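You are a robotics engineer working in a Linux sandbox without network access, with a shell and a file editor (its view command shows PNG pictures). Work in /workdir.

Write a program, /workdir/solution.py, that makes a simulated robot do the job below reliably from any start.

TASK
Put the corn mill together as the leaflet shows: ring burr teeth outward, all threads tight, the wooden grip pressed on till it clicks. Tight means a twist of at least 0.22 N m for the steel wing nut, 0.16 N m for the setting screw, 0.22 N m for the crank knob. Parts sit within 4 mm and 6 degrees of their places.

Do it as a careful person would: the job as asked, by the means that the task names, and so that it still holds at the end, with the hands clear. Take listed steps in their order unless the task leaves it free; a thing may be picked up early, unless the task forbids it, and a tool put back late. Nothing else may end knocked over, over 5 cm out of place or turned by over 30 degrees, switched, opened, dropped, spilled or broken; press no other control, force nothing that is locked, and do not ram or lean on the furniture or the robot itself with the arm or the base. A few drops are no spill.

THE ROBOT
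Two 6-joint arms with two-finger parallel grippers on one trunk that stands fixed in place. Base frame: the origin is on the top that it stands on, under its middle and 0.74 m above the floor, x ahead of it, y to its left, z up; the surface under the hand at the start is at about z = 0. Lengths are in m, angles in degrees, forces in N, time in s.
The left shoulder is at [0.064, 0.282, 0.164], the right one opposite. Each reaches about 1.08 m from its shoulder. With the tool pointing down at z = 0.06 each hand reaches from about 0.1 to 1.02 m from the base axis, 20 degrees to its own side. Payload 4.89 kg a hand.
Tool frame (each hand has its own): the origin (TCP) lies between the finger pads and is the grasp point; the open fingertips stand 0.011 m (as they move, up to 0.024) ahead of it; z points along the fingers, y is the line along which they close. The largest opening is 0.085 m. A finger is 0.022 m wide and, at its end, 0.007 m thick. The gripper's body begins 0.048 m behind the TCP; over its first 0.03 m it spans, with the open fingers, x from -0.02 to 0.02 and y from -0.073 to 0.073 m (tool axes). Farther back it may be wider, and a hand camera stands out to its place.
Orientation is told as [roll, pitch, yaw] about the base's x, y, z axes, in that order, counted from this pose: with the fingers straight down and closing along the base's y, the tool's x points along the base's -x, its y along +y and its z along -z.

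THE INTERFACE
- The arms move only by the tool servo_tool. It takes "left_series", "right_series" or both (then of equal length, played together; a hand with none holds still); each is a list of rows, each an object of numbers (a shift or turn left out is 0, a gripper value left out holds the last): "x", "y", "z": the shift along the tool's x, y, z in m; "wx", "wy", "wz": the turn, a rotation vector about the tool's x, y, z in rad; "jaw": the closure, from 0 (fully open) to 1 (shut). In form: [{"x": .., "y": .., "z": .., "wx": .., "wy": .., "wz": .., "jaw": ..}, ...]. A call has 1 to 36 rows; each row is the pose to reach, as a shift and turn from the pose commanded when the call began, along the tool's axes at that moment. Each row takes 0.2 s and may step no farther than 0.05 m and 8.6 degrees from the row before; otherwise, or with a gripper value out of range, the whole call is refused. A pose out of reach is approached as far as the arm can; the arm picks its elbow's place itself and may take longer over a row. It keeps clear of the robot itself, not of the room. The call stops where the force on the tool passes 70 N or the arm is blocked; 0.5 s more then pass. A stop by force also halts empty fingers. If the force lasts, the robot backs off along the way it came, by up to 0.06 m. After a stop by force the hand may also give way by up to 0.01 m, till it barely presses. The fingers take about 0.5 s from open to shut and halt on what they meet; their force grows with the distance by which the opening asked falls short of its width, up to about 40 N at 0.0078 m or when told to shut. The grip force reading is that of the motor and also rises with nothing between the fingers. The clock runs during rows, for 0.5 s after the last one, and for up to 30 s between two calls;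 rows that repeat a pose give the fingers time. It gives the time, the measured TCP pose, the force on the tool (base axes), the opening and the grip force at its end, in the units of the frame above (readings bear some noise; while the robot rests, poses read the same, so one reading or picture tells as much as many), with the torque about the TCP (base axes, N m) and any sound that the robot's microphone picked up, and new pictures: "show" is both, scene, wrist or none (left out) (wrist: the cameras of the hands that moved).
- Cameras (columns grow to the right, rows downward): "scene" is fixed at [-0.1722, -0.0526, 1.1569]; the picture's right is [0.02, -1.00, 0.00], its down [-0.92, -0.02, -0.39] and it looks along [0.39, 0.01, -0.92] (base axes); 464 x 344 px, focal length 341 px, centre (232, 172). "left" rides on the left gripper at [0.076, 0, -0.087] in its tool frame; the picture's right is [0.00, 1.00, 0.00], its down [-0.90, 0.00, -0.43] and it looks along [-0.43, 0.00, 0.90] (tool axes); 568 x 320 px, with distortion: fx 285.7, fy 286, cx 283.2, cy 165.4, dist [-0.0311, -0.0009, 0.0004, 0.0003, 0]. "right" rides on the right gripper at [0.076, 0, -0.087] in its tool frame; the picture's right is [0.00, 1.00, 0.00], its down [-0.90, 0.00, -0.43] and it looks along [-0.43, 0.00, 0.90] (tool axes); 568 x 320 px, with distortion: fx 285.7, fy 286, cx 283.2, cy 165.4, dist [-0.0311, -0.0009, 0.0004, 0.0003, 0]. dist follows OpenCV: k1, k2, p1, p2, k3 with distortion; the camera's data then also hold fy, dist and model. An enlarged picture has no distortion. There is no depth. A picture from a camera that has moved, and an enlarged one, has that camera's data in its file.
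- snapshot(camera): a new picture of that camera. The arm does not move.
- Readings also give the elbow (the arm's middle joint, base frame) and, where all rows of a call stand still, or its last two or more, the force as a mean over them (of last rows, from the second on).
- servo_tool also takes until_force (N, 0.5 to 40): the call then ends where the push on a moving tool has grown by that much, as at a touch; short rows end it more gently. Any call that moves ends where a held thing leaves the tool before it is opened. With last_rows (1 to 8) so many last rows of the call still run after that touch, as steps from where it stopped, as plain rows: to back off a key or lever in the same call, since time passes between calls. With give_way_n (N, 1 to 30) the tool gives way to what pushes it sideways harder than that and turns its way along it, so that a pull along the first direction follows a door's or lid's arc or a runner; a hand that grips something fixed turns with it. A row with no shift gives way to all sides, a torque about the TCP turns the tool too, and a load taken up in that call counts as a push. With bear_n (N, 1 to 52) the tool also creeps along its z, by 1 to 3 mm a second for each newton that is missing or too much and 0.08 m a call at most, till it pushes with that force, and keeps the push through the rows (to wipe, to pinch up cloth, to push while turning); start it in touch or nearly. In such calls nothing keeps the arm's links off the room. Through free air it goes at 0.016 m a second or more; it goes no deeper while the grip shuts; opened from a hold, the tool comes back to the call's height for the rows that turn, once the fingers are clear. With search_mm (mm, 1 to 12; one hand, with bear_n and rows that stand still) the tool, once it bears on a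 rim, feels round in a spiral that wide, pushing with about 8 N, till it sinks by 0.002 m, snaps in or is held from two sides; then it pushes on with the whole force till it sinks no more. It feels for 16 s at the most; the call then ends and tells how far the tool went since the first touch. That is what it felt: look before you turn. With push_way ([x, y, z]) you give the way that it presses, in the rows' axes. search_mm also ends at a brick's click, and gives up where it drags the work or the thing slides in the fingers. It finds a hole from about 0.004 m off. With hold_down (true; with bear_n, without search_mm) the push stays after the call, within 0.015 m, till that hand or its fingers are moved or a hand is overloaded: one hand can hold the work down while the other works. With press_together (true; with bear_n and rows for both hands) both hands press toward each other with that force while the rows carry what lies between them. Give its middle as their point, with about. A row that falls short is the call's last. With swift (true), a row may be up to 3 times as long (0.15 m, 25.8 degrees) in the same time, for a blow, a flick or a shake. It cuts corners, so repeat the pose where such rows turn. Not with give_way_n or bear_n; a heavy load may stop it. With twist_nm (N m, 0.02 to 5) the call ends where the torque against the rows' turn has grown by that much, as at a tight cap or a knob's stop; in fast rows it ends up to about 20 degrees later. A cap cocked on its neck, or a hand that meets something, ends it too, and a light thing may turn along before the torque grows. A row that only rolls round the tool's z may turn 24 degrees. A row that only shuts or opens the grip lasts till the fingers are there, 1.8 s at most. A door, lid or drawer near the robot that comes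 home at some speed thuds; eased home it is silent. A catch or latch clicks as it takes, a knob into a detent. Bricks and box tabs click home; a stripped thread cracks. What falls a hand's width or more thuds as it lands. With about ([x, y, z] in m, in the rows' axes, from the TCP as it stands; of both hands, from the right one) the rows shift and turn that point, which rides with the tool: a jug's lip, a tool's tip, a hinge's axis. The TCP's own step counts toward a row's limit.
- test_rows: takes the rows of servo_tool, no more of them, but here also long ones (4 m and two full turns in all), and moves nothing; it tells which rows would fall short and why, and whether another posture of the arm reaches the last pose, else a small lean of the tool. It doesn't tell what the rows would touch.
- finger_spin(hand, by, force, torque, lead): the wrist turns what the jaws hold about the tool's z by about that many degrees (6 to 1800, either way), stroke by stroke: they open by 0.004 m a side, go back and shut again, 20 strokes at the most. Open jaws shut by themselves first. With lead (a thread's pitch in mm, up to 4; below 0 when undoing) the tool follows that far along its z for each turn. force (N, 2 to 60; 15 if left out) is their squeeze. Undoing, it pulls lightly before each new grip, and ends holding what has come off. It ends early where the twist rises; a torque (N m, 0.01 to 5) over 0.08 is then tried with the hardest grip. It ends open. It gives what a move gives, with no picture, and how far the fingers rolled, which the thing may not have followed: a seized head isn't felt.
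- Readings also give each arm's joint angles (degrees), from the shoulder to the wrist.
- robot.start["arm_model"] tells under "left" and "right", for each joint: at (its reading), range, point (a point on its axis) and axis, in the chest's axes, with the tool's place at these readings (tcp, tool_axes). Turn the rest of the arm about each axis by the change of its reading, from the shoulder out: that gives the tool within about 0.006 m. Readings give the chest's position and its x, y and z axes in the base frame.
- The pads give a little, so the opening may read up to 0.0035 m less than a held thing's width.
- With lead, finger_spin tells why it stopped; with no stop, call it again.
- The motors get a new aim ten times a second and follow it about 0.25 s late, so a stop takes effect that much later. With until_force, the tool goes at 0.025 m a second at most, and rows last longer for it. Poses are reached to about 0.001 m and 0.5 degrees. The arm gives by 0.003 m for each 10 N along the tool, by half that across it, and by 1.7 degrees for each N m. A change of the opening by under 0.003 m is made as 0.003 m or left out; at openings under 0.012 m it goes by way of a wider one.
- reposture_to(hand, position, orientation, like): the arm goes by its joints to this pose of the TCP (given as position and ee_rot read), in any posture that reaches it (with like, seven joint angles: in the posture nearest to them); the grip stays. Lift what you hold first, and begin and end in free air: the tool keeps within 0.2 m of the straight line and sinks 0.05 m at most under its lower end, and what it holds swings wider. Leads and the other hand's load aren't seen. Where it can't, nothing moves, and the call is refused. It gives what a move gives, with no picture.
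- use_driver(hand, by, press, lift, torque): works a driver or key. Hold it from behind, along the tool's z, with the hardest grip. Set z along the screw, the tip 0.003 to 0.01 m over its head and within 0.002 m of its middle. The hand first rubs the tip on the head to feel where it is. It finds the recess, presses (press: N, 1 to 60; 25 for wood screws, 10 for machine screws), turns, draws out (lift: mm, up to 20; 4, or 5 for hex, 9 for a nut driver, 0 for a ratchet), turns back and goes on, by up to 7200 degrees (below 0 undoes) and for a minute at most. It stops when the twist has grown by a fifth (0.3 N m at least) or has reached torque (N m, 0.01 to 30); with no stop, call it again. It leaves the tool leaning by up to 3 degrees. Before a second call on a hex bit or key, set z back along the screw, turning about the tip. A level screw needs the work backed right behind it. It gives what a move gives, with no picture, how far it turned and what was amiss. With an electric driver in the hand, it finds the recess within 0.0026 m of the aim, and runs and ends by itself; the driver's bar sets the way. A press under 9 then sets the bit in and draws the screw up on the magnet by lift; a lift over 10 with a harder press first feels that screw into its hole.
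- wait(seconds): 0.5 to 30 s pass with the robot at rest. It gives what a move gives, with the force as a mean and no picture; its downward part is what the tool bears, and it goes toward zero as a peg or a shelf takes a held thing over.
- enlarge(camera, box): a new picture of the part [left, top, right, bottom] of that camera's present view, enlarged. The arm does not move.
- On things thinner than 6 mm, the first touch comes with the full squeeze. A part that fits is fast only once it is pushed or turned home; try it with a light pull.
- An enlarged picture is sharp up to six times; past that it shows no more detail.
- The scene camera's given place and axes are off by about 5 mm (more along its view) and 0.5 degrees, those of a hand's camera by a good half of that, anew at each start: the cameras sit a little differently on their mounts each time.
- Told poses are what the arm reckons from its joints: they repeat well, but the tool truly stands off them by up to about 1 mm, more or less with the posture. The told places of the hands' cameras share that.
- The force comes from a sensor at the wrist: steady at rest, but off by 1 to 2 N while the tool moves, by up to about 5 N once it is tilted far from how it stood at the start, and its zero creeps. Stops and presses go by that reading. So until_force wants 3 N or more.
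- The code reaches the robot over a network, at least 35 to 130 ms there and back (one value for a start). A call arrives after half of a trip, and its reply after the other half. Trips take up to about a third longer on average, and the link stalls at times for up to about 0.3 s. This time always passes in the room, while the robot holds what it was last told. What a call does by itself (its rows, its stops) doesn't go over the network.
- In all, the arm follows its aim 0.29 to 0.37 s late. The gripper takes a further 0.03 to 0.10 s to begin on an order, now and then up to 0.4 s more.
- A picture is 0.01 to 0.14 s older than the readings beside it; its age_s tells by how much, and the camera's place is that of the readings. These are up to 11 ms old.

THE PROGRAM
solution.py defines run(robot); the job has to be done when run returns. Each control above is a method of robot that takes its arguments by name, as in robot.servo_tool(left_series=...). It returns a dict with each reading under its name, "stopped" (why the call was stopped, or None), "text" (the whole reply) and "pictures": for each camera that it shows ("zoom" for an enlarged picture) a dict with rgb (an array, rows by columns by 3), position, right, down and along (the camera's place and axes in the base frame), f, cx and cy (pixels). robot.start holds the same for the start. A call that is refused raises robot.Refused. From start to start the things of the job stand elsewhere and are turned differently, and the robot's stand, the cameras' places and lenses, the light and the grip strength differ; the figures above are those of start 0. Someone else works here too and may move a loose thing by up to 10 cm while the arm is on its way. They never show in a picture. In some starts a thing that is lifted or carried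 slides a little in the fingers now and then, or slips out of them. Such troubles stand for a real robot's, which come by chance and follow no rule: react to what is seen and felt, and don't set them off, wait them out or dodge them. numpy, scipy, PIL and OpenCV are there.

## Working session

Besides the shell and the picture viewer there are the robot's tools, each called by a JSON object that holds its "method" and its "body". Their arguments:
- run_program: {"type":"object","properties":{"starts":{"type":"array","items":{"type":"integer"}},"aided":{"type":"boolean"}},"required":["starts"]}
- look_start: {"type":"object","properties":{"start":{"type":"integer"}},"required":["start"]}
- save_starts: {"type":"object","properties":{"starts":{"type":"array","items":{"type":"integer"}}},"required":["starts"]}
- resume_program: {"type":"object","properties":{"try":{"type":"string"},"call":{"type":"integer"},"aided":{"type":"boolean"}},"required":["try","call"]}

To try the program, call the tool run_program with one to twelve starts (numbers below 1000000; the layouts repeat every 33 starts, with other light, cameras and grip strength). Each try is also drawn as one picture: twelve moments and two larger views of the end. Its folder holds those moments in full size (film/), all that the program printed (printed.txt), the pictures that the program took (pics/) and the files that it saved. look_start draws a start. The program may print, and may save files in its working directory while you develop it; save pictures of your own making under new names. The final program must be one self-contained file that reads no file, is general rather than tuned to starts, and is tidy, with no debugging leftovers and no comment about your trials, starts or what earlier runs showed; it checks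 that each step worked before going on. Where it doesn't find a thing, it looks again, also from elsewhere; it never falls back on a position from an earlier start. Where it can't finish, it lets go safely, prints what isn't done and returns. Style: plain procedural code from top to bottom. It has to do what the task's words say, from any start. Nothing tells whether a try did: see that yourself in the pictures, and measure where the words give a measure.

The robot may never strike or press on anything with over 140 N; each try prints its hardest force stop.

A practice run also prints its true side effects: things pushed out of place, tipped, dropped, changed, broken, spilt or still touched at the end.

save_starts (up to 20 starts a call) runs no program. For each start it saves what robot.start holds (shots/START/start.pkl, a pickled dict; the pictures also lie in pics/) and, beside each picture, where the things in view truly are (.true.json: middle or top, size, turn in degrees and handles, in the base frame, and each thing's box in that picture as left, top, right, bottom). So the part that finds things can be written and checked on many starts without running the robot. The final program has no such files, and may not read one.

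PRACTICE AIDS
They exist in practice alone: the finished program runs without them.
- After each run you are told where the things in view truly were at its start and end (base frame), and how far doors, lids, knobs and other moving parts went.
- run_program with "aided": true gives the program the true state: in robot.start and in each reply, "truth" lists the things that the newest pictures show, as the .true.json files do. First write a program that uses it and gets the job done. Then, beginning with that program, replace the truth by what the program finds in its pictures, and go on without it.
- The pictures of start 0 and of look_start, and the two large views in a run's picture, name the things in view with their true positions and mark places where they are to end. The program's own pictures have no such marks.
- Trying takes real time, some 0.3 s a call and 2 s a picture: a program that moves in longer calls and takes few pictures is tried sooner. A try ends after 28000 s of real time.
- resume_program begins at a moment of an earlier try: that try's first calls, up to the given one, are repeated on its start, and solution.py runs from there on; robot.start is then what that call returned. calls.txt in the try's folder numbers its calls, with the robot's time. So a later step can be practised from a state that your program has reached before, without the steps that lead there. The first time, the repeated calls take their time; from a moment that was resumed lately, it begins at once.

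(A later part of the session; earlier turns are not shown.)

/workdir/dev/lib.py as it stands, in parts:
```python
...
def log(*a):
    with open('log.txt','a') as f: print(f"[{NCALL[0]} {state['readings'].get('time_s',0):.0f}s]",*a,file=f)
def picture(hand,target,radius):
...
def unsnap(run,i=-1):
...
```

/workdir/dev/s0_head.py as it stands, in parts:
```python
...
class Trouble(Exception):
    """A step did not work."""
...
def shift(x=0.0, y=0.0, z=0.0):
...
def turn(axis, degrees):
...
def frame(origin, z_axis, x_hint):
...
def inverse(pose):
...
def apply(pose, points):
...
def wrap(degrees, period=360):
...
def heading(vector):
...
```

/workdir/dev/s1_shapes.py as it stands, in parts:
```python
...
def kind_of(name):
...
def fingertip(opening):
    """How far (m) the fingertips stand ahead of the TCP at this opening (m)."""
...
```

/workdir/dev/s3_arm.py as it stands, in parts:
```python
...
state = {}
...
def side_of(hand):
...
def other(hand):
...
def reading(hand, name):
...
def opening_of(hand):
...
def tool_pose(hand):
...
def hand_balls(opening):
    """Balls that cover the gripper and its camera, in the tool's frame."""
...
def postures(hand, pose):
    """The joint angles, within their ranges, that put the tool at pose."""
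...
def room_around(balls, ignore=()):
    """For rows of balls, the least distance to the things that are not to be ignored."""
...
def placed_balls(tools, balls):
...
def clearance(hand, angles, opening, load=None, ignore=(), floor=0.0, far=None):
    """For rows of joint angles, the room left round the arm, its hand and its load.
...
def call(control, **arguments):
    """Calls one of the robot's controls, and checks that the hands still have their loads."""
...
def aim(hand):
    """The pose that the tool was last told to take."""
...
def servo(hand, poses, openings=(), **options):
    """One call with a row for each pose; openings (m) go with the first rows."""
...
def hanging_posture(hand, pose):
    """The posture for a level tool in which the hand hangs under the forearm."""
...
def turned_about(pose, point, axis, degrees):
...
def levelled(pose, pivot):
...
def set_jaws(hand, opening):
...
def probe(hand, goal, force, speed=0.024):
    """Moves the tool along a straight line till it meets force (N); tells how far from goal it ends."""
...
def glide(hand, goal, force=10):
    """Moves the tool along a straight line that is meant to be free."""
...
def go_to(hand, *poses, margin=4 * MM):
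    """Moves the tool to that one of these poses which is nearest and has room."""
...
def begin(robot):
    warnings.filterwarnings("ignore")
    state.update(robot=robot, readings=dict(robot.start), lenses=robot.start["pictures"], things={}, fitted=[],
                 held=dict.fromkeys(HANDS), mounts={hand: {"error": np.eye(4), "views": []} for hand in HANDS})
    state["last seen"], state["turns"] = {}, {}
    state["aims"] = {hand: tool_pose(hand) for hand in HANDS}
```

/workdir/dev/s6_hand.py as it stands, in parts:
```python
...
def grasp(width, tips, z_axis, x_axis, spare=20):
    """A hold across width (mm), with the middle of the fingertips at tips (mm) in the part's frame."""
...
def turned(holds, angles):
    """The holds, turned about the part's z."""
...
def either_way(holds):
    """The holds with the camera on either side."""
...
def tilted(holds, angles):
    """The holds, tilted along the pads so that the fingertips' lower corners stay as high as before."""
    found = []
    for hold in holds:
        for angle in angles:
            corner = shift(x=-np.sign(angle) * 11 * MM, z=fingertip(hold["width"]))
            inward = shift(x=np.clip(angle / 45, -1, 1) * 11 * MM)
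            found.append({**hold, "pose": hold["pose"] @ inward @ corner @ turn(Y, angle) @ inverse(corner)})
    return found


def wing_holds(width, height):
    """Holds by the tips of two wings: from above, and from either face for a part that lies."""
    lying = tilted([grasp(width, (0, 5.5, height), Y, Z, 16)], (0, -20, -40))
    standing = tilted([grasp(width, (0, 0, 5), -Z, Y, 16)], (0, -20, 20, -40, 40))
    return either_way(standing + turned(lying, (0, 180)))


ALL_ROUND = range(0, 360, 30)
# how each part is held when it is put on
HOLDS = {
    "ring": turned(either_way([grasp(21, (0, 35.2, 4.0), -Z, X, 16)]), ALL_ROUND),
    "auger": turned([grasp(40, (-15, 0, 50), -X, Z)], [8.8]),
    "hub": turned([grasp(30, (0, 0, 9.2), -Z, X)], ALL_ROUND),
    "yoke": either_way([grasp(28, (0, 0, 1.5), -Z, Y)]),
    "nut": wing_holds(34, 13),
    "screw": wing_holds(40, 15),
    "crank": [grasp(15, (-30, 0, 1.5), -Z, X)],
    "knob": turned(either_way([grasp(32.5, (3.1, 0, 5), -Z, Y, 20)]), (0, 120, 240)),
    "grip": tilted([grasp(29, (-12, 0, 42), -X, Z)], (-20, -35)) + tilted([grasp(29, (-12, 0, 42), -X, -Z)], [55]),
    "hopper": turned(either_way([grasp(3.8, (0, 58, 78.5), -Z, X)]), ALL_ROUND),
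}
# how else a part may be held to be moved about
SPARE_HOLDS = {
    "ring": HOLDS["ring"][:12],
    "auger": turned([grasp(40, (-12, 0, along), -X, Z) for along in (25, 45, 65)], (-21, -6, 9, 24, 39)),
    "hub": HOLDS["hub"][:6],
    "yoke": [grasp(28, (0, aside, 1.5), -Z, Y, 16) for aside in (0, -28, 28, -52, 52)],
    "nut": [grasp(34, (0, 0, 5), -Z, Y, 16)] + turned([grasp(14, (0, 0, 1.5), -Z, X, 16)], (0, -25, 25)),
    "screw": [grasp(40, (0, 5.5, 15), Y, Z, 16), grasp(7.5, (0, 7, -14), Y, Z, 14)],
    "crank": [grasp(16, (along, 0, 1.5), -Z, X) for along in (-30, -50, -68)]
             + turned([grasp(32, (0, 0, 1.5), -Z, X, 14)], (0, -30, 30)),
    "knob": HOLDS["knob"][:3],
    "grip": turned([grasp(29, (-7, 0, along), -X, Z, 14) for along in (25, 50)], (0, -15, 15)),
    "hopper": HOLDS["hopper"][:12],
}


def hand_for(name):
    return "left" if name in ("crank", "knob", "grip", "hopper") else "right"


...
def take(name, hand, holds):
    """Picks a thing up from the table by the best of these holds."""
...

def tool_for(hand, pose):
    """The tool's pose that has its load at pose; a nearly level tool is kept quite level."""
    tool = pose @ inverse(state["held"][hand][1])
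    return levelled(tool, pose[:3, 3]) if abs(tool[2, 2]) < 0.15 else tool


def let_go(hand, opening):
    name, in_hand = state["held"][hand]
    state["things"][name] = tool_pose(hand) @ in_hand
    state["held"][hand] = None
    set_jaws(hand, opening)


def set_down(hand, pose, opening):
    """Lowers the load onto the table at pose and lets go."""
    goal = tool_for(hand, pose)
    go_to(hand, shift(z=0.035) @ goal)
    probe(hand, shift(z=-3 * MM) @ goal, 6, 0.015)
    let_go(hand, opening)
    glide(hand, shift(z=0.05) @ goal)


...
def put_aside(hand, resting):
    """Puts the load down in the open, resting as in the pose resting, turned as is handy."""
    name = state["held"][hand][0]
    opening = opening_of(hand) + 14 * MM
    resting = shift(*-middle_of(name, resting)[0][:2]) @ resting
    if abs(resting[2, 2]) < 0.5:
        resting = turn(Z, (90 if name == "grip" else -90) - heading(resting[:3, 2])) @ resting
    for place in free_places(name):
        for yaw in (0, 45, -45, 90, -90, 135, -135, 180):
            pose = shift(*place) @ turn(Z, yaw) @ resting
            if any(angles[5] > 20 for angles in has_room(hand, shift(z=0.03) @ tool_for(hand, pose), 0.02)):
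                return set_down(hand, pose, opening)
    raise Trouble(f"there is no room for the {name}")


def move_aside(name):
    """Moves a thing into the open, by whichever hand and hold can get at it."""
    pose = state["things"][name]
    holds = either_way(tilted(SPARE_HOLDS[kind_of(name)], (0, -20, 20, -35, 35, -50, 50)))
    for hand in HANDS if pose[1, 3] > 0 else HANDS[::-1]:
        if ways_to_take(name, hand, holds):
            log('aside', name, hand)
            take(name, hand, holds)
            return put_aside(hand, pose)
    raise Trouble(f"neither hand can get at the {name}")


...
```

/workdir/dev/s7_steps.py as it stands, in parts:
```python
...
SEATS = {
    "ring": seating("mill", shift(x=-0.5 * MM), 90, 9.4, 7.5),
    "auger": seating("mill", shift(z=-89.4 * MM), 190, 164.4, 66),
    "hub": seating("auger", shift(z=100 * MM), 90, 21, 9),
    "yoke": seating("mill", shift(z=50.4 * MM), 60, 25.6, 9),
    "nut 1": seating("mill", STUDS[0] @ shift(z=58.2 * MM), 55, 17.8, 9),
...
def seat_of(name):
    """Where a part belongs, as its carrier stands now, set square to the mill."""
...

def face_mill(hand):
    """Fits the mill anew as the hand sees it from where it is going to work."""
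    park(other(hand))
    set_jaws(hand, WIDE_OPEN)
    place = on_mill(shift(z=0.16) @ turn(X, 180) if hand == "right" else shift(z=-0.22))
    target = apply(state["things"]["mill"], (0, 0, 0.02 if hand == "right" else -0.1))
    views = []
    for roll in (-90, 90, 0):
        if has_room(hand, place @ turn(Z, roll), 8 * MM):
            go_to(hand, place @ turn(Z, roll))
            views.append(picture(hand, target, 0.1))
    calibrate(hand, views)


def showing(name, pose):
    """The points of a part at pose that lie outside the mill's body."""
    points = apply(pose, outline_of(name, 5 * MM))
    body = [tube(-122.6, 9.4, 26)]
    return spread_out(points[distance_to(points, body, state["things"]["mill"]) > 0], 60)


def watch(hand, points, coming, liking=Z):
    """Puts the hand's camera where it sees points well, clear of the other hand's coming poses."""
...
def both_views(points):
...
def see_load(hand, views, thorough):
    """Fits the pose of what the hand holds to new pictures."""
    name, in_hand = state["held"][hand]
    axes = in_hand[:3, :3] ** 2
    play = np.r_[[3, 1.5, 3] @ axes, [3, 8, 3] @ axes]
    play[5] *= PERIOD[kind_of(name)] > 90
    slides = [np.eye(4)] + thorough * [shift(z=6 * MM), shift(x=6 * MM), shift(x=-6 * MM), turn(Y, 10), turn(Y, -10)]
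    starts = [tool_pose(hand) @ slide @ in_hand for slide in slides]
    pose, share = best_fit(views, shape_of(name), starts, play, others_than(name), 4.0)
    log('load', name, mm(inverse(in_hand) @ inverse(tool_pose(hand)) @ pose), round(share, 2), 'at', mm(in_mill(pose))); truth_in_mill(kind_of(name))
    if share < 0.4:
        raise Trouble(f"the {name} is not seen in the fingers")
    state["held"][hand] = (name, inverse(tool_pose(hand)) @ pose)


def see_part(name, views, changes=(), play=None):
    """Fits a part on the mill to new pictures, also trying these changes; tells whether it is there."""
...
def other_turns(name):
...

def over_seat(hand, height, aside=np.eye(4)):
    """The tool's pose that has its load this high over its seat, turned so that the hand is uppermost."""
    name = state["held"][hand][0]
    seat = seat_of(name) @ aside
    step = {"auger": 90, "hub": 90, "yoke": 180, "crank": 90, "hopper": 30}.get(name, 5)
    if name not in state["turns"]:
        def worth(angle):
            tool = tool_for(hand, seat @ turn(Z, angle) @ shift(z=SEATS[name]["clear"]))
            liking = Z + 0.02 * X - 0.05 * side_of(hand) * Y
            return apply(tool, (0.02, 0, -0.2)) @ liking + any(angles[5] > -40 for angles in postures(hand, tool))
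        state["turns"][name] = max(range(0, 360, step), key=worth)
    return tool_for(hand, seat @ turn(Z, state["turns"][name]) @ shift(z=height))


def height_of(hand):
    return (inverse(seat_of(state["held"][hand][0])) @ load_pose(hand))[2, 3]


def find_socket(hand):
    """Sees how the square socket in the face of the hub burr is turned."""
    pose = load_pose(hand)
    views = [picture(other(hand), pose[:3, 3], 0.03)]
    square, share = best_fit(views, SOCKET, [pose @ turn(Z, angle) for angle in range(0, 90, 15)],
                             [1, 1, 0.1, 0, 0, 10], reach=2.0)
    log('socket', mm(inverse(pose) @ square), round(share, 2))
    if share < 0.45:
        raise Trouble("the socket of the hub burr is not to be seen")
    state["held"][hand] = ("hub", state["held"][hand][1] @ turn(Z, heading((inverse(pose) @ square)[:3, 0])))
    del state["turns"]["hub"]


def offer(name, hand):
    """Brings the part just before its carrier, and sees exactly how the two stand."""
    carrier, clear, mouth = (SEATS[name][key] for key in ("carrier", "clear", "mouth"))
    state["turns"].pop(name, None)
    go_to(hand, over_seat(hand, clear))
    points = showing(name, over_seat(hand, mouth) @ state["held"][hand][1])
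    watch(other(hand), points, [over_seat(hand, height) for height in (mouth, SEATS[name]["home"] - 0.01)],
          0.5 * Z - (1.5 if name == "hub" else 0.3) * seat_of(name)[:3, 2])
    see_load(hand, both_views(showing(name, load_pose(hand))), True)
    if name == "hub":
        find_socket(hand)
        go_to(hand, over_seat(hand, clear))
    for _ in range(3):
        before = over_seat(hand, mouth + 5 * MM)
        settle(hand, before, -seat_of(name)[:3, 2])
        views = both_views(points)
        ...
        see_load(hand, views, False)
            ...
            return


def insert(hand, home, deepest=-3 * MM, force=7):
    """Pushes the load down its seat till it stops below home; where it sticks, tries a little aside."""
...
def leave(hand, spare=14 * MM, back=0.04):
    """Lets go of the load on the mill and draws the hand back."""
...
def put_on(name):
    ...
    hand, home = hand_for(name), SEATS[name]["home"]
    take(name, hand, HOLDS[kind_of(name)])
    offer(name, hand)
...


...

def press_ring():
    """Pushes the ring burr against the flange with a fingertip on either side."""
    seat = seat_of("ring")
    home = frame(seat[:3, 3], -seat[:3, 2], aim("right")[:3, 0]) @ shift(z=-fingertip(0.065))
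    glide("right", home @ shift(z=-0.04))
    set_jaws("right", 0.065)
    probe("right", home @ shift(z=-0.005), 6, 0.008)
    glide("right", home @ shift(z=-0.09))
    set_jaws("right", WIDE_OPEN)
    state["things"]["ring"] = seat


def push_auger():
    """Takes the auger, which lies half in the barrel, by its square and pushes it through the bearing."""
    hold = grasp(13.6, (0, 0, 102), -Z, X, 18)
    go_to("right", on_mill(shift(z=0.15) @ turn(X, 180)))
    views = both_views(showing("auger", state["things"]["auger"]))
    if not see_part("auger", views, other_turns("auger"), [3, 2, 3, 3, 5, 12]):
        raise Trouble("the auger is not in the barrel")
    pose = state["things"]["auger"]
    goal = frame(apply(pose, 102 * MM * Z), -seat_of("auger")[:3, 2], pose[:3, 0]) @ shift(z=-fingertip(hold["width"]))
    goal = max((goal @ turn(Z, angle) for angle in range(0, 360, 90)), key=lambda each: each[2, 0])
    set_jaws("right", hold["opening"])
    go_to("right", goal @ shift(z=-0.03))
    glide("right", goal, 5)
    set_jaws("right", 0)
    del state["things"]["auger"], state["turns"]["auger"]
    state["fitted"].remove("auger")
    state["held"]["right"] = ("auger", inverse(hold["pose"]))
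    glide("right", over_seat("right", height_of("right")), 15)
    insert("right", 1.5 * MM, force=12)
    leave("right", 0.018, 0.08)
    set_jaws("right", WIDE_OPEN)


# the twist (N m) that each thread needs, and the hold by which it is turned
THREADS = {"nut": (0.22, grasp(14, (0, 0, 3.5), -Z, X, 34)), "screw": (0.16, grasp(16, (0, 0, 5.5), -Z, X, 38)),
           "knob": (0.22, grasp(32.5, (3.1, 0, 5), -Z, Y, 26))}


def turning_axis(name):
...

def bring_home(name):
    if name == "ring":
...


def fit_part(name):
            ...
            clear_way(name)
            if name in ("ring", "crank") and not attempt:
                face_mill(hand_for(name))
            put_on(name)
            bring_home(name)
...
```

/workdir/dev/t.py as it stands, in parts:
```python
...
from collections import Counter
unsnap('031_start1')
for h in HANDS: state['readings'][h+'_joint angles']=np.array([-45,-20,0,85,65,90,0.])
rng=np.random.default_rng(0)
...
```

```bash
cd /workdir && grep anchor runs/031_start1/log.txt | awk '{print $4,$5,$6,$7,$12}' | tr '\n' ';' | cut -c1-1500; python - <<'EOF'
p='/workdir/dev/s6_hand.py'; s=open(p).read()
old=s[s.index("def wing_holds("):s.index("def hand_for(")]
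new='''def wing_holds(width, height):
    """Holds by the tips of two wings: from above, and from a face for a part that lies."""
    return (tilted([grasp(width, (0, 0, 5), -Z, Y, 16)], (0, -20, 20, -40, 40))
            + either_way(tilted([grasp(width, (0, 5.5, height), Y, Z, 16)], (0, -20, -40))))


def all_round(name, holds):
    """The holds in every turn that is the same to the part."""
    return turned(holds, range(0, 360, PERIOD[kind_of(name)] or 30))


SLANTS = (0, 12, -12, 22, -22)
# how each part is held when it is put on
HOLDS = {
    "ring": either_way(tilted([grasp(21, (0, 35.2, 4.0), -Z, X, 16)], SLANTS)),
    "auger": turned([grasp(40, (-15, 0, 50), -X, Z)], [8.8]),
    "hub": tilted([grasp(30, (0, 0, 9.2), -Z, X)], SLANTS),
    "yoke": tilted([grasp(28, (0, 0, 1.5), -Z, Y)], SLANTS),
    "nut": wing_holds(34, 13),
    "screw": wing_holds(40, 15),
    "crank": tilted([grasp(16, (-30, 0, 1.5), -Z, X)], (0, -20, -35, -50)),
    "knob": either_way(tilted([grasp(32.5, (3.1, 0, 5), -Z, Y)], SLANTS)),
    "grip": tilted([grasp(29, (-12, 0, 42), -X, Z)], (-20, -35)) + tilted([grasp(29, (-12, 0, 42), -X, -Z)], [55]),
    "hopper": either_way([grasp(3.8, (0, 58, 78.5), -Z, X)]),
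}
# how else a part may be held to be moved about
SPARE_HOLDS = {
    "ring": HOLDS["ring"][:1],
    "auger": turned([grasp(40, (-12, 0, along), -X, Z) for along in (25, 45, 65)], (-21, -6, 9, 24, 39)),
    "hub": HOLDS["hub"][:1],
    "yoke": [grasp(28, (0, aside, 1.5), -Z, Y, 16) for aside in (0, 28, 52)],
    "nut": [grasp(34, (0, 0, 5), -Z, Y, 16)] + turned([grasp(14, (0, 0, 1.5), -Z, X, 16)], (0, -25, 25)),
    "screw": [grasp(40, (0, 5.5, 15), Y, Z, 16), grasp(7.5, (0, 7, -14), Y, Z, 14)],
    "crank": [grasp(16, (along, 0, 1.5), -Z, X) for along in (-30, -50, -68)]
             + turned([grasp(32, (0, 0, 1.5), -Z, X, 14)], (0, -30, 30)),
    "knob": HOLDS["knob"][:1],
    "grip": turned([grasp(29, (-7, 0, along), -X, Z, 14) for along in (25, 50)], (0, 15)),
    "hopper": HOLDS["hopper"][:1],
}


'''
s=s.replace(old,new)
s=s.replace('''    for hold in holds:
        pose = state["things"][name] @ hold["pose"]
        if pose[2, 2] > -0.45 or room_around(placed_balls(pose[None], hand_balls(hold["opening"])), [name]) < 2 * MM:
            continue
''','''    for hold in holds:
        pose = state["things"][name] @ hold["pose"]
        balls = placed_balls(pose[None], hand_balls(hold["opening"]))
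        if pose[2, 2] > -0.45 or (balls[..., 2] - balls[..., 3]).min() < 0 or room_around(balls, [name]) < 2 * MM:
            continue
''')
s=s.replace('''    holds = either_way(tilted(SPARE_HOLDS[kind_of(name)], (0, -20, 20, -35, 35, -50, 50)))''','''    holds = all_round(name, either_way(tilted(SPARE_HOLDS[kind_of(name)], (0, -20, 20, -35, 35, -50, 50))))''')
old=s[s.index("def tool_for("):s.index("def let_go(")]
new='''def tool_for(pose, in_hand):
    """The tool's pose that has its load at pose; a nearly level tool is kept quite level."""
    tool = pose @ inverse(in_hand)
    return levelled(tool, pose[:3, 3]) if abs(tool[2, 2]) < 0.15 else tool


'''
s=s.replace(old,new)
s=s.replace('''    goal = tool_for(hand, pose)''','''    goal = tool_for(pose, state["held"][hand][1])''')
s=s.replace('''    name = state["held"][hand][0]
    opening = opening_of(hand) + 14 * MM''','''    name, in_hand = state["held"][hand]
    opening = opening_of(hand) + 14 * MM''').replace("tool_for(hand, pose), 0.02","tool_for(pose, in_hand), 0.02")
open(p,'w').write(s)

p='/workdir/dev/s7_steps.py'; s=open(p).read()
old=s[s.index("def face_mill("):s.index("def showing(")]
s=s.replace(old,'')
s=s.replace('''            if name in ("ring", "crank") and not attempt:
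                face_mill(hand_for(name))
''','')
old=s[s.index("def over_seat("):s.index("def height_of(")]
new='''def works_at(name, poses, opening=0.05):
    """Whether the arm that fits this part has room at all these poses, the mill apart."""
    hand, ignore = hand_for(name), (*HANDS, "mill", name, *state["fitted"])
    return all(any(clearance(hand, angles, opening, None, ignore)[0] > 6 * MM for angles in postures(hand, pose))
               for pose in poses)


def best_turn(name, in_hand, heights=None):
    """The turn about its seat that leaves the arm room for a part held so, with the hand uppermost."""
    heights = heights or (SEATS[name]["clear"], SEATS[name]["home"] - 0.01)
    liking = Z + 0.02 * X - 0.05 * side_of(hand_for(name)) * Y
    options = []
    for angle in range(0, 360, {"auger": 90, "hub": 90, "yoke": 180, "crank": 90}.get(name, 15)):
        seat = seat_of(name) @ turn(Z, angle)
        tools = [tool_for(seat @ shift(z=height), in_hand) for height in heights]
        between_studs, hanging = abs(tools[0][2, 1]) > 0.99, seat[2, 0] > 0.7
        if {"ring": between_studs, "crank": hanging}.get(name, True):
            options.append((-apply(tools[0], (0.02, 0, -0.2)) @ liking, angle, tools))
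    return next((turn(Z, angle) for _, angle, tools in sorted(options) if works_at(name, tools)), None)


def usable(name, holds, heights=None):
    """Those of the holds by which the arm can put the part on."""
    holds = [hold for hold in holds if best_turn(name, inverse(hold["pose"]), heights) is not None]
    if not holds:
        raise Trouble(f"the arm has no room to put the {name} on")
    return holds


def choose_turn(hand, heights=None):
    state["turn"] = best_turn(*state["held"][hand], heights)
    if state["turn"] is None:
        raise Trouble(f"the arm has no room with the {state['held'][hand][0]} as it is held")


def over_seat(hand, height, aside=np.eye(4)):
    """The tool's pose that has its load this high over its seat."""
    name, in_hand = state["held"][hand]
    return tool_for(seat_of(name) @ aside @ state["turn"] @ shift(z=height), in_hand)


'''
s=s.replace(old,new)
s=s.replace('''    del state["turns"]["hub"]
''','''    choose_turn(hand)
''').replace('''    state["turns"].pop(name, None)
''','''    choose_turn(hand)
''').replace('''    take(name, hand, HOLDS[kind_of(name)])''','''    take(name, hand, all_round(name, usable(name, HOLDS[kind_of(name)])))''')
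old=s[s.index("def press_ring("):s.index("def bring_home(")]
new='''def press_ring():
    """Pushes the ring burr against the flange with a fingertip on either side."""
    seat = seat_of("ring")
    home = frame(seat[:3, 3], aim("right")[:3, 2], aim("right")[:3, 0]) @ shift(z=-fingertip(0.065))
    glide("right", shift(*0.04 * seat[:3, 2]) @ home)
    set_jaws("right", 0.065)
    probe("right", shift(*0.005 * seat[:3, 2]) @ home, 6, 0.008)
    glide("right", shift(*0.09 * seat[:3, 2]) @ home)
    state["things"]["ring"] = seat


def push_auger():
    """Takes the auger, which lies half in the barrel, by its square and pushes it through the bearing."""
    heights, seat = (0.1, 0.05, 0), seat_of("auger")
    hold = usable("auger", tilted([grasp(13.6, (0, 0, 102), -Z, X, 18)], SLANTS), heights)[0]
    in_hand = inverse(hold["pose"])
    seat = seat @ best_turn("auger", in_hand, heights)
    set_jaws("right", 0.05)
    go_to("right", seat @ shift(z=0.1) @ hold["pose"])
    views = both_views(showing("auger", state["things"]["auger"]))
    if not see_part("auger", views, other_turns("auger"), [3, 2, 3, 3, 5, 12]):
        raise Trouble("the auger is not in the barrel")
    lying = inverse(seat) @ state["things"]["auger"]
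    goal = seat @ shift(*apply(lying, 0.11 * Z) - 0.11 * Z) @ turn(Z, wrap(heading(lying[:3, 0]), 90))
    set_jaws("right", hold["opening"])
    glide("right", goal @ shift(z=0.028) @ hold["pose"])
    glide("right", goal @ hold["pose"], 5)
    set_jaws("right", 0)
    del state["things"]["auger"]
    state["fitted"].remove("auger")
    state["held"]["right"] = ("auger", in_hand)
    choose_turn("right", heights)
    glide("right", over_seat("right", height_of("right")), 15)
    insert("right", 1.5 * MM, force=12)
    leave("right", 0.03, 0.08)


# the twist (N m) that each thread needs, and the hold by which it is turned
THREADS = {"nut": (0.22, grasp(14, (0, 0, 3.5), -Z, X, 34)), "screw": (0.16, grasp(16, (0, 0, 5.5), -Z, X, 38)),
           "knob": (0.22, grasp(32.5, (3.1, 0, 5), -Z, Y, 26))}


def turning_room(name):
    """How the hand turns a part: its axis, how far (degrees) that slants, and the roll at mid stroke.

    The axis slants from the thread's no more than the arm needs for room and to keep its wrist bent.
    """
    hand, seat, hold = hand_for(name), seat_of(name), THREADS[kind_of(name)][1]
    upright = frame(seat[:3, 3], seat[:3, 2], Z) @ turn(Z, -heading(hold["pose"][:3, 0]))
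    for slant, way, middle in product(FORCE.get(name, (0, 1, 2, 3, 6, 9, 12, 15, 18, 22, 26)), (1, -1), (0, 25, -25, 50, -50)):
        axis = turned_about(upright, apply(seat, 10 * MM * Z), Z, way * slant) @ shift(z=0.2 * slant * MM)
        rolls = middle + np.linspace(-0.55, 0.55, 9) * PERIOD[kind_of(name)]
        poses = [axis @ turn(Z, -roll) @ hold["pose"] for roll in rolls]
        if (works_at(name, [poses[4] @ shift(z=-0.035), *poses], hold["opening"])
                and abs(hanging_posture(hand, poses[4])[5]) > 2.8):
            return axis, slant, middle
    raise Trouble(f"the arm has no room to turn the {name}")


def twist_on(hand, axis):
    """The mean of a few readings of the torque that the hand bears about the axis."""
    twists = []
    for _ in range(3):
        call("wait", seconds=0.5)
        lever = tool_pose(hand)[:3, 3] - axis[:3, 3]
        twists.append((reading(hand, "moment") + np.cross(lever, reading(hand, "force"))) @ axis[:3, 2])
    log('    twists', np.round(twists, 2), reading(hand, "force"))
    return np.mean(twists)


def turn_tight(name):
    """Turns a part down its thread, stroke by stroke, till the twist is well over what it needs."""
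    hand, period, (twist, hold) = hand_for(name), PERIOD[kind_of(name)], THREADS[kind_of(name)]
    axis, slant, middle = turning_room(name)
    last, free = middle + period / 2, 0.4 * slant * MM

    def at(roll, lift=0.0):
        return axis @ shift(z=lift) @ turn(Z, -roll) @ hold["pose"]

    def arc(start, end, lift):
        return [at(roll, lift) for roll in np.linspace(start, end, int(abs(end - start) / (8 if name == "knob" else 15)) + 2)]

    set_jaws(hand, hold["opening"])
    watch(other(hand), showing(name, axis), [at(middle), at(middle, 0.035), *arc(last - period, last, 0)])
    go_to(hand, at(middle, 0.035))
    glide(hand, at(middle, free), 6)
    roll = middle + wrap(-middle - heading((inverse(axis) @ state["things"][name])[:3, 0]), period)
    servo(hand, arc(middle, roll, free) + [at(roll)])
    unloaded = twist_on(hand, seat_of(name))
    for stroke in range(3600 // period):
        set_jaws(hand, LOOSE.get(name, 0))
        if opening_of(hand) < hold["width"] - 9 * MM:
            raise Trouble(f"the {name} is not between the fingers")
        reply = servo(hand, arc(roll, last, -1.5 * MM), twist_nm=1.5 * twist)
        log('stroke', stroke, opening_of(hand), reading(hand, "force"), reading(hand, "moment"))
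        if reply["stopped"]:
            roll = -heading((inverse(axis) @ aim(hand) @ inverse(hold["pose"]))[:3, 0])
            log('stop', stroke, round(roll), opening_of(hand))
            for roll in np.arange(roll + 3, last + 9, 3):
                servo(hand, [at(roll, -MM)])
                felt = twist_on(hand, seat_of(name)) - unloaded
                log('twist', round(roll), round(felt, 2), opening_of(hand))
                if felt > 1.5 * twist:
                    servo(hand, [aim(hand)] * 2 + arc(roll, middle, free), [hold["opening"]])
                    glide(hand, at(middle, 0.035))
                    state["things"][name] = frame(seat_of(name)[:3, 3], seat_of(name)[:3, 2], (axis @ turn(Z, -roll))[:3, 0])
                    return
        roll = last - period
        servo(hand, [at(last, free)] * 2 + arc(last, roll, free) + [at(roll)], [hold["opening"]])
    raise Trouble(f"the {name} does not get tight")


FORCE, LOOSE = {}, {}


'''
s=s.replace(old,new)
open(p,'w').write(s)
p='/workdir/dev/s3_arm.py'; s=open(p).read()
s=s.replace('''state["last seen"], state["turns"] = {}, {}''','''state["last seen"] = {}''')
open(p,'w').write(s)
EOF
cat > dev/t_room.py <<'EOF'
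from lib import *
from collections import Counter,defaultdict
import sys
unsnap('031_start1')
for h in HANDS: state['readings'][h+'_joint angles']=np.array([-45,-20,0,85,65,90,0.])
rng=np.random.default_rng(0); C=defaultdict(Counter)
for i in range(int(sys.argv[1])):
    d,s,yaw=rng.uniform(.31,.367),rng.uniform(-.12,.12),rng.uniform(-7,7)
    mill=turn(Z,yaw)@shift(d,s)@turn(Z,-90)@RESTING['mill']
    state['things']={'mill':mill,'leaflet':shift(rng.uniform(.6,.69),rng.uniform(-.3,-.1))}; state['fitted']=[]
    for n in SEATS:
        try: u=usable(n,HOLDS[kind_of(n)]); C[n][[h is u[0] for h in HOLDS[kind_of(n)]].index(True)]+=1
        except Trouble: C[n][None]+=1; print(n,round(d,3),round(s,3),round(yaw,1))
        if n=='screw': C['lying'][len([h for h in u if h['pose'][2,2]>-0.7])]+=1
        if n=='auger':
            H=tilted([grasp(13.6, (0, 0, 102), -Z, X, 18)], SLANTS)
            try: u=usable(n,H,(.1,.05,0)); C['push'][[h is u[0] for h in H].index(True)]+=1
            except Trouble: C['push'][None]+=1
        state['things'][n]=seat_of(n); state['fitted'].append(n)
        if kind_of(n) in THREADS:
            try: C['turn '+n][turning_room(n)[1]]+=1
            except Trouble: C['turn '+n][None]+=1; print('turn',n,round(d,3),round(s,3),round(yaw,1))
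for n in C: print(n,dict(C[n]))
EOF
cd dev && time python t_room.py 80
```

```text
left (0.32 -0.73 0.19 0.78;right (-0.13 0.08 0.30 0.73;left (0.67 -0.86 0.25 0.74;right (0.07 0.61 0.22 0.79;left (0.70 -1.01 0.38 0.74;right (0.38 0.39 0.41 0.68;left (-0.29 -0.42 0.26 0.77;right (0.67 -0.34 -0.58 0.21;left (-0.09 -0.58 0.08 0.81;right (0.13 -0.55 0.05 0.15;left (0.05 -0.63 -0.11 0.76;right (-0.35 -0.04 -0.61 0.78;left (0.09 -0.90 0.18 0.81;right (-0.20 -0.01 -0.74 0.8;left (0.33 -1.19 -0.14 0.81;right (-0.39 -0.25 -0.07 0.74;left (0.71 -1.15 -0.43 0.85;right (-0.61 -0.78 -0.77 0.78;left (0.66 -1.15 -0.44 0.85;right (-0.39 -0.58 -0.60 0.77;left (0.50 -1.20 -0.35 0.85;right (-0.52 -0.49 -1.23 0.78;left (0.50 -1.23 -0.21 0.81;right (0.24 -0.31 0.64 0.79;left (0.34 -1.10 0.03 0.81;right (0.41 0.10 0.80 0.78;left (0.22 -1.09 0.03 0.73;right (0.51 0.46 0.57 0.72;left (0.09 -1.18 -0.16 0.86;right (1.18 -0.74 0.77 0.63;left (0.66 -1.19 -0.49 0.87;right (1.02 -0.67 1.16 0.7;left (0.26 -1.24 -0.03 0.76;right (0.52 -1.08 -1.29 0.64;left (-0.08 -0.70 0.17 0.78;right (-0.03 -0.62 -2.57 0.56;left (-0.51 -1.19 -0.48 0.95;right (0.57 0.78 0.61 0.64;left (-0.16 -1.28 0.04 0.82;right (0.78 0.56 1.32 0.71;left (0.41 -1.30 0.22 0.88;right (-0.02 -0.50 -2.96 0.72;
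crank 0.332 0.119 6.7
crank 0.334 0.029 6.9
crank 0.32 0.111 4.2
crank 0.339 0.061 5.8
crank 0.311 0.051 3.0
crank 0.328 0.052 5.6
ring {0: 79, 3: 1}
auger {0: 80}
push {0: 78, 2: 1, 1: 1}
hub {0: 78, 2: 1, 1: 1}
yoke {0: 78, 2: 2}
nut 1 {0: 80}
turn nut 1 {0: 70, 1: 5, 2: 3, 3: 2}
nut 2 {1: 20, 0: 57, 3: 3}
turn nut 2 {22: 2, 0: 51, 18: 2, 12: 2, 26: 3, 1: 4, 6: 5, 3: 2, 15: 3, 9: 4, 2: 2}
screw {0: 77, 1: 3}
lying {6: 80}
turn screw {2: 2, 0: 67, 9: 2, 3: 5, 6: 1, 1: 3}
crank {0: 68, None: 6, 3: 5, 2: 1}
knob {0: 71, 3: 1, 2: 8}
turn knob {0: 64, 1: 4, 2: 2, 22: 1, 3: 4, 9: 2, 18: 1, 12: 2}
grip {0: 80}
hopper {0: 80}
real	0m26.782s
user	0m26.873s
sys	0m0.064s
```

{"method": "run_program", "body": {"starts": [1], "aided": true}}

```text
start 1: the program ran to its end; ended at 1770 s after 783 calls; force stops 0; side effects: none; picture: runs/033_start1/film.png
truly, at the start (base frame, m): ring burr middle [0.367, -0.13, 0.005], turned 148.0 degrees; mill auger middle [0.504, -0.244, 0.02], turned 19.0 degrees; hub burr middle [0.222, -0.421, 0.015], turned -121.0 degrees; mill yoke middle [0.149, 0.024, 0.01], turned 20.0 degrees; corn mill crank middle [0.117, 0.204, 0.03], turned -123.0 degrees; corn hopper middle [0.53, 0.305, 0.045], turned 65.0 degrees; steel wing nut middle [0.553, 0.108, 0.009], turned 37.0 degrees; setting screw middle [0.252, -0.167, 0.009], turned -152.0 degrees; crank knob middle [0.375, 0.261, 0.01], turned -70.0 degrees; crank grip middle [0.353, 0.183, 0.015], turned -2.0 degrees; leaflet middle [0.681, -0.186, 0.133], turned -87.0 degrees; screw block middle [0.399, -0.408, 0.018], turned -88.0 degrees
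truly, at the end (base frame, m): ring burr middle [0.364, -0.033, 0.134], turned 2.0 degrees; mill auger middle [0.362, 0.032, 0.134], turned 2.0 degrees; mill yoke middle [0.367, -0.088, 0.134], turned 13.0 degrees; corn mill crank middle [0.334, 0.124, 0.094], turned 2.0 degrees; corn hopper middle [0.579, 0.198, 0.045], turned 64.0 degrees; steel wing nut middle [0.429, -0.093, 0.135], turned 2.0 degrees; crank knob middle [0.359, 0.119, 0.137], turned 2.0 degrees; crank grip middle [0.225, 0.159, 0.014], turned -6.0 degrees
```

```bash
cd /workdir; ./lg 033_start1 . 'close|truth|load|stroke|twists' | tail -70
```

```text
157 push (0.54 0.67 20.52 | -0.11 0.03 -0.03) [-6. -0.9 0.3]
159 push (0.28 0.33 20.22 | -0.09 -0.23 0.06) [-2.2 1.5 1.5]
161 push (-2.11 -0.49 22.54 | 0.27 -0.07 0.02) [-5.7 -1. -0.2]
163 push (-0.35 -0.60 19.77 | 0.17 0.16 0.07) [-5.9 -0.9 0.3]
165 push (0.80 -0.72 1.16 | -0.24 0.04 -0.21) [-6.3 -0.9 0.5]
169 see hub (-1.43 -0.18 10.74 | -0.16 -0.58 -17.22) 0.86
169 DONE hub [2.5 0.6]
196 push (0.24 0.22 -1.11 | -0.01 0.30 0.29) [-3.5 1. 4.8]
200 see yoke (-0.72 -0.35 49.63 | -0.48 0.10 -0.22) 0.79
200 DONE yoke [1.1 0.5]
226 push (-0.51 0.58 7.06 | -0.72 0.21 -90.30) [-1.1 2. 0.8]
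230 see nut 1 (-1.04 -61.54 64.95 | -1.23 -0.06 -90.52) 0.62
276 stop 12 -57 0.0136
280 twist -54 -0.08 0.0136
284 twist -51 -0.06 0.0132
288 twist -48 0.13 0.0132
292 twist -45 0.32 0.0132
296 twist -42 0.3 0.0132
300 twist -39 0.53 0.0132
304 see nut 1 (-0.47 -61.45 58.77 | -1.90 -2.27 64.04) 0.68
304 DONE nut 1 [0.9 2.8]
331 push (0.83 -0.48 6.63 | 1.95 -1.16 -89.66) [-0.5 0.7 0.8]
335 see nut 2 (-0.95 61.20 65.00 | 2.04 0.50 -91.94) 0.56
381 stop 12 -44 0.0136
385 twist -41 -0.09 0.0132
389 twist -38 -0.02 0.0132
393 twist -35 0.36 0.0132
397 see nut 2 (-0.93 60.70 59.05 | -1.99 3.02 62.03) 0.5
397 DONE nut 2 [1.8 3.4]
426 see yoke (-1.78 -0.46 51.08 | -0.04 -0.34 0.01) 0.9
432 see yoke (-2.27 -0.35 51.72 | -0.06 -0.20 -0.02) 0.89
433 push (0.00 0.10 10.12 | 0.24 0.31 90.01) [-0.3 0.9 1.3]
437 see screw (-1.53 -0.54 77.49 | -0.68 -0.33 89.85) 0.79
485 stop 12 -73 0.014
489 twist -70 0.16 0.014
493 twist -67 0.14 0.014
497 twist -64 0.52 0.014
501 see screw (-2.19 -0.42 69.81 | 1.31 1.12 89.87) 0.78
501 DONE screw [0.9 1.5]
501 aside hopper left
518 aside grip left
535 aside knob left
578 see auger (-0.66 -0.16 -90.27 | -0.03 0.02 -17.35) 0.71
584 see auger (-0.60 -0.12 -90.21 | -0.05 0.01 -17.62) 0.75
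585 push (-0.27 0.33 -2.01 | -0.07 -0.18 -0.11) [ 1.2 -0.1 3.8]
589 see crank (-0.50 0.01 -123.59 | 178.66 -19.84 0.66) 0.7
589 DONE crank [2.3 0.5]
614 see auger (-0.11 0.14 -87.57 | -0.06 -0.02 -17.62) 0.59
620 see auger (0.11 0.02 -87.36 | -0.08 -0.03 -17.62) 0.69
621 push (-0.91 0.53 8.45 | 0.24 0.26 134.83) [ 2. -0.8 1.5]
625 see knob (-0.55 -0.10 -144.41 | 43.78 -173.20 -0.84) 0.65
695 stop 20 42 0.0328
699 twist 45 0.14 0.0328
703 twist 48 0.15 0.0328
707 twist 51 0.14 0.0328
711 twist 54 0.12 0.0328
715 twist 57 0.12 0.0328
719 twist 60 0.12 0.0328
723 twist 63 0.07 0.0328
727 twist 66 0.14 0.0328
739 stop 24 48 0.032
743 twist 51 0.11 0.032
747 twist 54 0.13 0.032
751 twist 57 0.18 0.032
755 twist 60 0.11 0.032
759 twist 63 0.12 0.032
763 twist 66 0.08 0.032
767 twist 69 0.1 0.032
783 TROUBLE the knob does not get tight
783 TROUBLE the knob does not get tight
```

```bash
cd /workdir && ls -la --time-style=full-iso runs/032_start1/film.png runs/033_start1/film.png; ./lg 033_start1 'DONE ring' 'close|twists' | sed -n 1,32p; echo ...; ./lg 033_start1 'DONE screw' 'close|twists|twist ' | head -70
```

```text
-rw-r--r-- 1 agent agent 1255529 1970-01-01 00:00:00.000000000 +0000 runs/032_start1/film.png
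-rw-r--r-- 1 agent agent 1460805 1970-01-01 00:00:00.000000000 +0000 runs/033_start1/film.png
65 DONE ring [0.6 0.2]
84 load auger (1.30 -0.46 0.36 | 0.09 -0.11 0.00) 0.59 at (0.71 -0.89 100.68 | 0.12 -0.10 -0.11)
84 truth auger [ -0.3 -1. 128.9] -71.0 89
90 load auger (-0.82 0.40 0.81 | 0.25 0.62 0.00) 0.53 at (-1.57 -0.12 80.42 | 0.37 1.02 0.09)
90 truth auger [ -2.3 -0.8 107.9] -106.0 90
92 push (0.65 0.00 65.20 | 0.07 -0.08 -0.11) [-6.1 -0. 0.5]
104 see auger (0.87 -0.31 -22.98 | -0.19 -3.37 -1.74) 0.6
104 truth auger [-0.5 -0.7 4.8] -83.0 86
110 push (-0.30 -0.27 -0.12 | 0.03 0.10 -0.11) [-6.3 1.1 8.8]
114 see auger (-0.73 0.11 -89.58 | 0.01 0.08 -2.08) 0.75
114 truth auger [ -0.7 -1.2 -61.2] 1.0 90
114 DONE auger [0.8 0.1]
136 load hub (0.53 0.89 0.41 | 0.09 0.02 0.00) 0.85 at (-0.24 0.56 100.61 | -0.01 0.22 -2.08)
136 truth hub [ 0.7 -0.4 115.8] 2.0 90
137 socket (0.94 -1.03 0.02 | -0.00 0.00 -30.95) 0.86
144 see auger (-0.99 0.13 -91.69 | 0.01 0.06 -13.66) 0.76
144 truth auger [ -0.7 -1.2 -61.2] 1.0 90
144 load hub (0.42 -0.07 -0.43 | -0.28 -0.38 -0.00) 0.83 at (-0.57 0.52 35.89 | -0.23 -0.52 -2.16)
144 truth hub [ 0.6 -0.9 50.8] 2.0 90
150 see auger (-0.99 0.13 -91.69 | 0.01 0.06 -17.01) 0.78
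150 truth auger [ -0.7 -1.2 -61.2] 1.0 90
150 load hub (0.02 -0.06 0.12 | 0.05 -0.01 -0.00) 0.83 at (-0.60 0.06 34.16 | 0.20 -0.06 -13.71)
150 truth hub [ 0.6 -1. 48.8] 2.0 90
151 push (0.14 0.15 20.84 | 0.22 -0.02 2.55) [-5.9 -0.9 0.8]
153 push (0.09 0.11 20.94 | -0.19 0.17 -0.18) [-6.2 -0.7 0.8]
155 push (0.02 0.12 20.63 | -0.01 -0.18 0.04) [-6.1 -0.7 0.3]
157 push (0.54 0.67 20.52 | -0.11 0.03 -0.03) [-6. -0.9 0.3]
159 push (0.28 0.33 20.22 | -0.09 -0.23 0.06) [-2.2 1.5 1.5]
161 push (-2.11 -0.49 22.54 | 0.27 -0.07 0.02) [-5.7 -1. -0.2]
163 push (-0.35 -0.60 19.77 | 0.17 0.16 0.07) [-5.9 -0.9 0.3]
165 push (0.80 -0.72 1.16 | -0.24 0.04 -0.21) [-6.3 -0.9 0.5]
169 see hub (-1.43 -0.18 10.74 | -0.16 -0.58 -17.22) 0.86
...
501 DONE screw [0.9 1.5]
501 aside hopper left
518 aside grip left
535 aside knob left
572 load crank (-0.11 -0.70 0.51 | 0.82 -0.12 -0.66) 0.73 at (-0.65 1.27 -193.54 | -177.26 25.56 0.36)
572 truth crank [ -45. 14.6 -222.9] 4.0 90
578 see auger (-0.66 -0.16 -90.27 | -0.03 0.02 -17.35) 0.71
578 truth auger [ -0.7 -1.2 -61.2] 2.0 90
578 load crank (-0.39 -0.04 0.01 | -0.15 0.14 -0.00) 0.7 at (-1.67 -0.00 -161.73 | 177.88 -26.65 0.84)
578 truth crank [ -45. 12.8 -191.8] 1.0 90
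584 see auger (-0.60 -0.12 -90.21 | -0.05 0.01 -17.62) 0.75
584 truth auger [ -0.7 -1.2 -61.2] 2.0 90
584 load crank (0.06 0.41 -0.23 | 0.12 -0.02 0.07) 0.73 at (-0.20 -0.67 -161.01 | -177.55 27.34 0.18)
584 truth crank [ -44. 12.8 -190.8] 3.0 90
585 push (-0.27 0.33 -2.01 | -0.07 -0.18 -0.11) [ 1.2 -0.1 3.8]
589 see crank (-0.50 0.01 -123.59 | 178.66 -19.84 0.66) 0.7
589 truth crank [ -45.9 9.2 -153.6] 2.0 90
589 DONE crank [2.3 0.5]
608 load knob (0.02 0.37 0.94 | -0.10 -0.29 1.48) 0.63 at (-0.55 -0.32 -190.69 | -40.31 175.27 0.51)
608 truth knob [ 2.1 -2.4 -200.3] 2.0 90
614 see auger (-0.11 0.14 -87.57 | -0.06 -0.02 -17.62) 0.59
614 truth auger [ -0.7 -1.1 -60.2] 2.0 90
614 load knob (0.19 0.42 -0.96 | -0.24 -0.29 -0.91) 0.6 at (-1.33 -0.34 -160.28 | -44.44 174.16 0.73)
614 truth knob [ 2.1 -2.3 -170.3] 2.0 90
620 see auger (0.11 0.02 -87.36 | -0.08 -0.03 -17.62) 0.69
620 truth auger [ -0.7 -1.1 -60.2] 2.0 90
620 load knob (0.04 -0.24 0.15 | 0.24 0.17 0.28) 0.61 at (0.31 0.14 -157.82 | 42.09 -174.99 0.62)
620 truth knob [ 3.1 -2.2 -168.3] 1.0 90
621 push (-0.91 0.53 8.45 | 0.24 0.26 134.83) [ 2. -0.8 1.5]
625 see knob (-0.55 -0.10 -144.41 | 43.78 -173.20 -0.84) 0.65
625 truth knob [ 2.2 -2.7 -155.3] 2.0 90
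635 stroke 0 0.0324 [-0.5 4. 2.6] [0.39 0.12 0.22]
638 stroke 1 0.0324 [0.9 3.8 2.9] [0.73 0.13 0.29]
641 stroke 2 0.0324 [1.3 3.7 3.4] [0.85 0.14 0.2 ]
644 stroke 3 0.0324 [1. 4. 2.6] [0.74 0.14 0.18]
647 stroke 4 0.0324 [1.2 3.4 3.2] [0.76 0.13 0.24]
650 stroke 5 0.0324 [1. 4.1 2.6] [0.42 0.11 0.37]
653 stroke 6 0.0324 [2.6 3.4 2.8] [0.52 0.12 0.21]
656 stroke 7 0.0324 [1.7 3.8 2.8] [0.52 0.13 0.06]
659 stroke 8 0.0324 [1.4 3.3 3.3] [0.59 0.13 0.23]
662 stroke 9 0.0324 [1.1 3.8 3.3] [0.59 0.13 0.33]
665 stroke 10 0.0324 [1.4 4. 3. ] [0.57 0.13 0.25]
668 stroke 11 0.0324 [2.1 3.8 3. ] [0.48 0.14 0.11]
671 stroke 12 0.0324 [3.9 5. 2.3] [ 0.4 0.13 -0.04]
674 stroke 13 0.0324 [2.4 4.9 2.9] [0.57 0.13 0.23]
677 stroke 14 0.0324 [3.1 4.7 3. ] [0.46 0.13 0.31]
680 stroke 15 0.0324 [4.8 2.1 3.4] [0.66 0.15 0.2 ]
683 stroke 16 0.0324 [4.7 3. 2.2] [0.51 0.14 0.25]
686 stroke 17 0.0324 [6.1 1.8 2.3] [0.48 0.15 0.18]
689 stroke 18 0.0324 [5.4 1.4 2.5] [0.6 0.28 0.07]
692 stroke 19 0.0352 [ 7.8 3.4 13.9] [0.42 0.28 0.16]
695 stroke 20 0.0328 [ 2.5 -1.6 1.5] [ 0.38 0.14 -0.09]
695 stop 20 42 0.0328
730 stroke 21 0.0324 [12.2 5.9 28.2] [0.01 0.27 0.19]
733 stroke 22 0.032 [17. 4.6 20.8] [0.03 0.36 0.25]
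736 stroke 23 0.032 [16.9 4.2 21.6] [0.17 0.36 0.21]
739 stroke 24 0.032 [ 2.2 -0.3 2.8] [0.33 0.13 0.03]
739 stop 24 48 0.032
770 stroke 25 0.034 [10.9 6.6 16.2] [0.11 0.32 0.35]
773 stroke 26 0.034 [13.1 5.4 20.8] [0.12 0.29 0.09]
776 stroke 27 0.0352 [ 6.4 6.6 14.4] [0.18 0.31 0.19]
779 stroke 28 0.032 [18.9 4.8 25. ] [0.28 0.35 0.28]
782 stroke 29 0.0356 [ 3.6 5.2 21.3] [ 0.26 0.27 -0.04]
783 TROUBLE the knob does not get tight
783 TROUBLE the knob does not get tight
```

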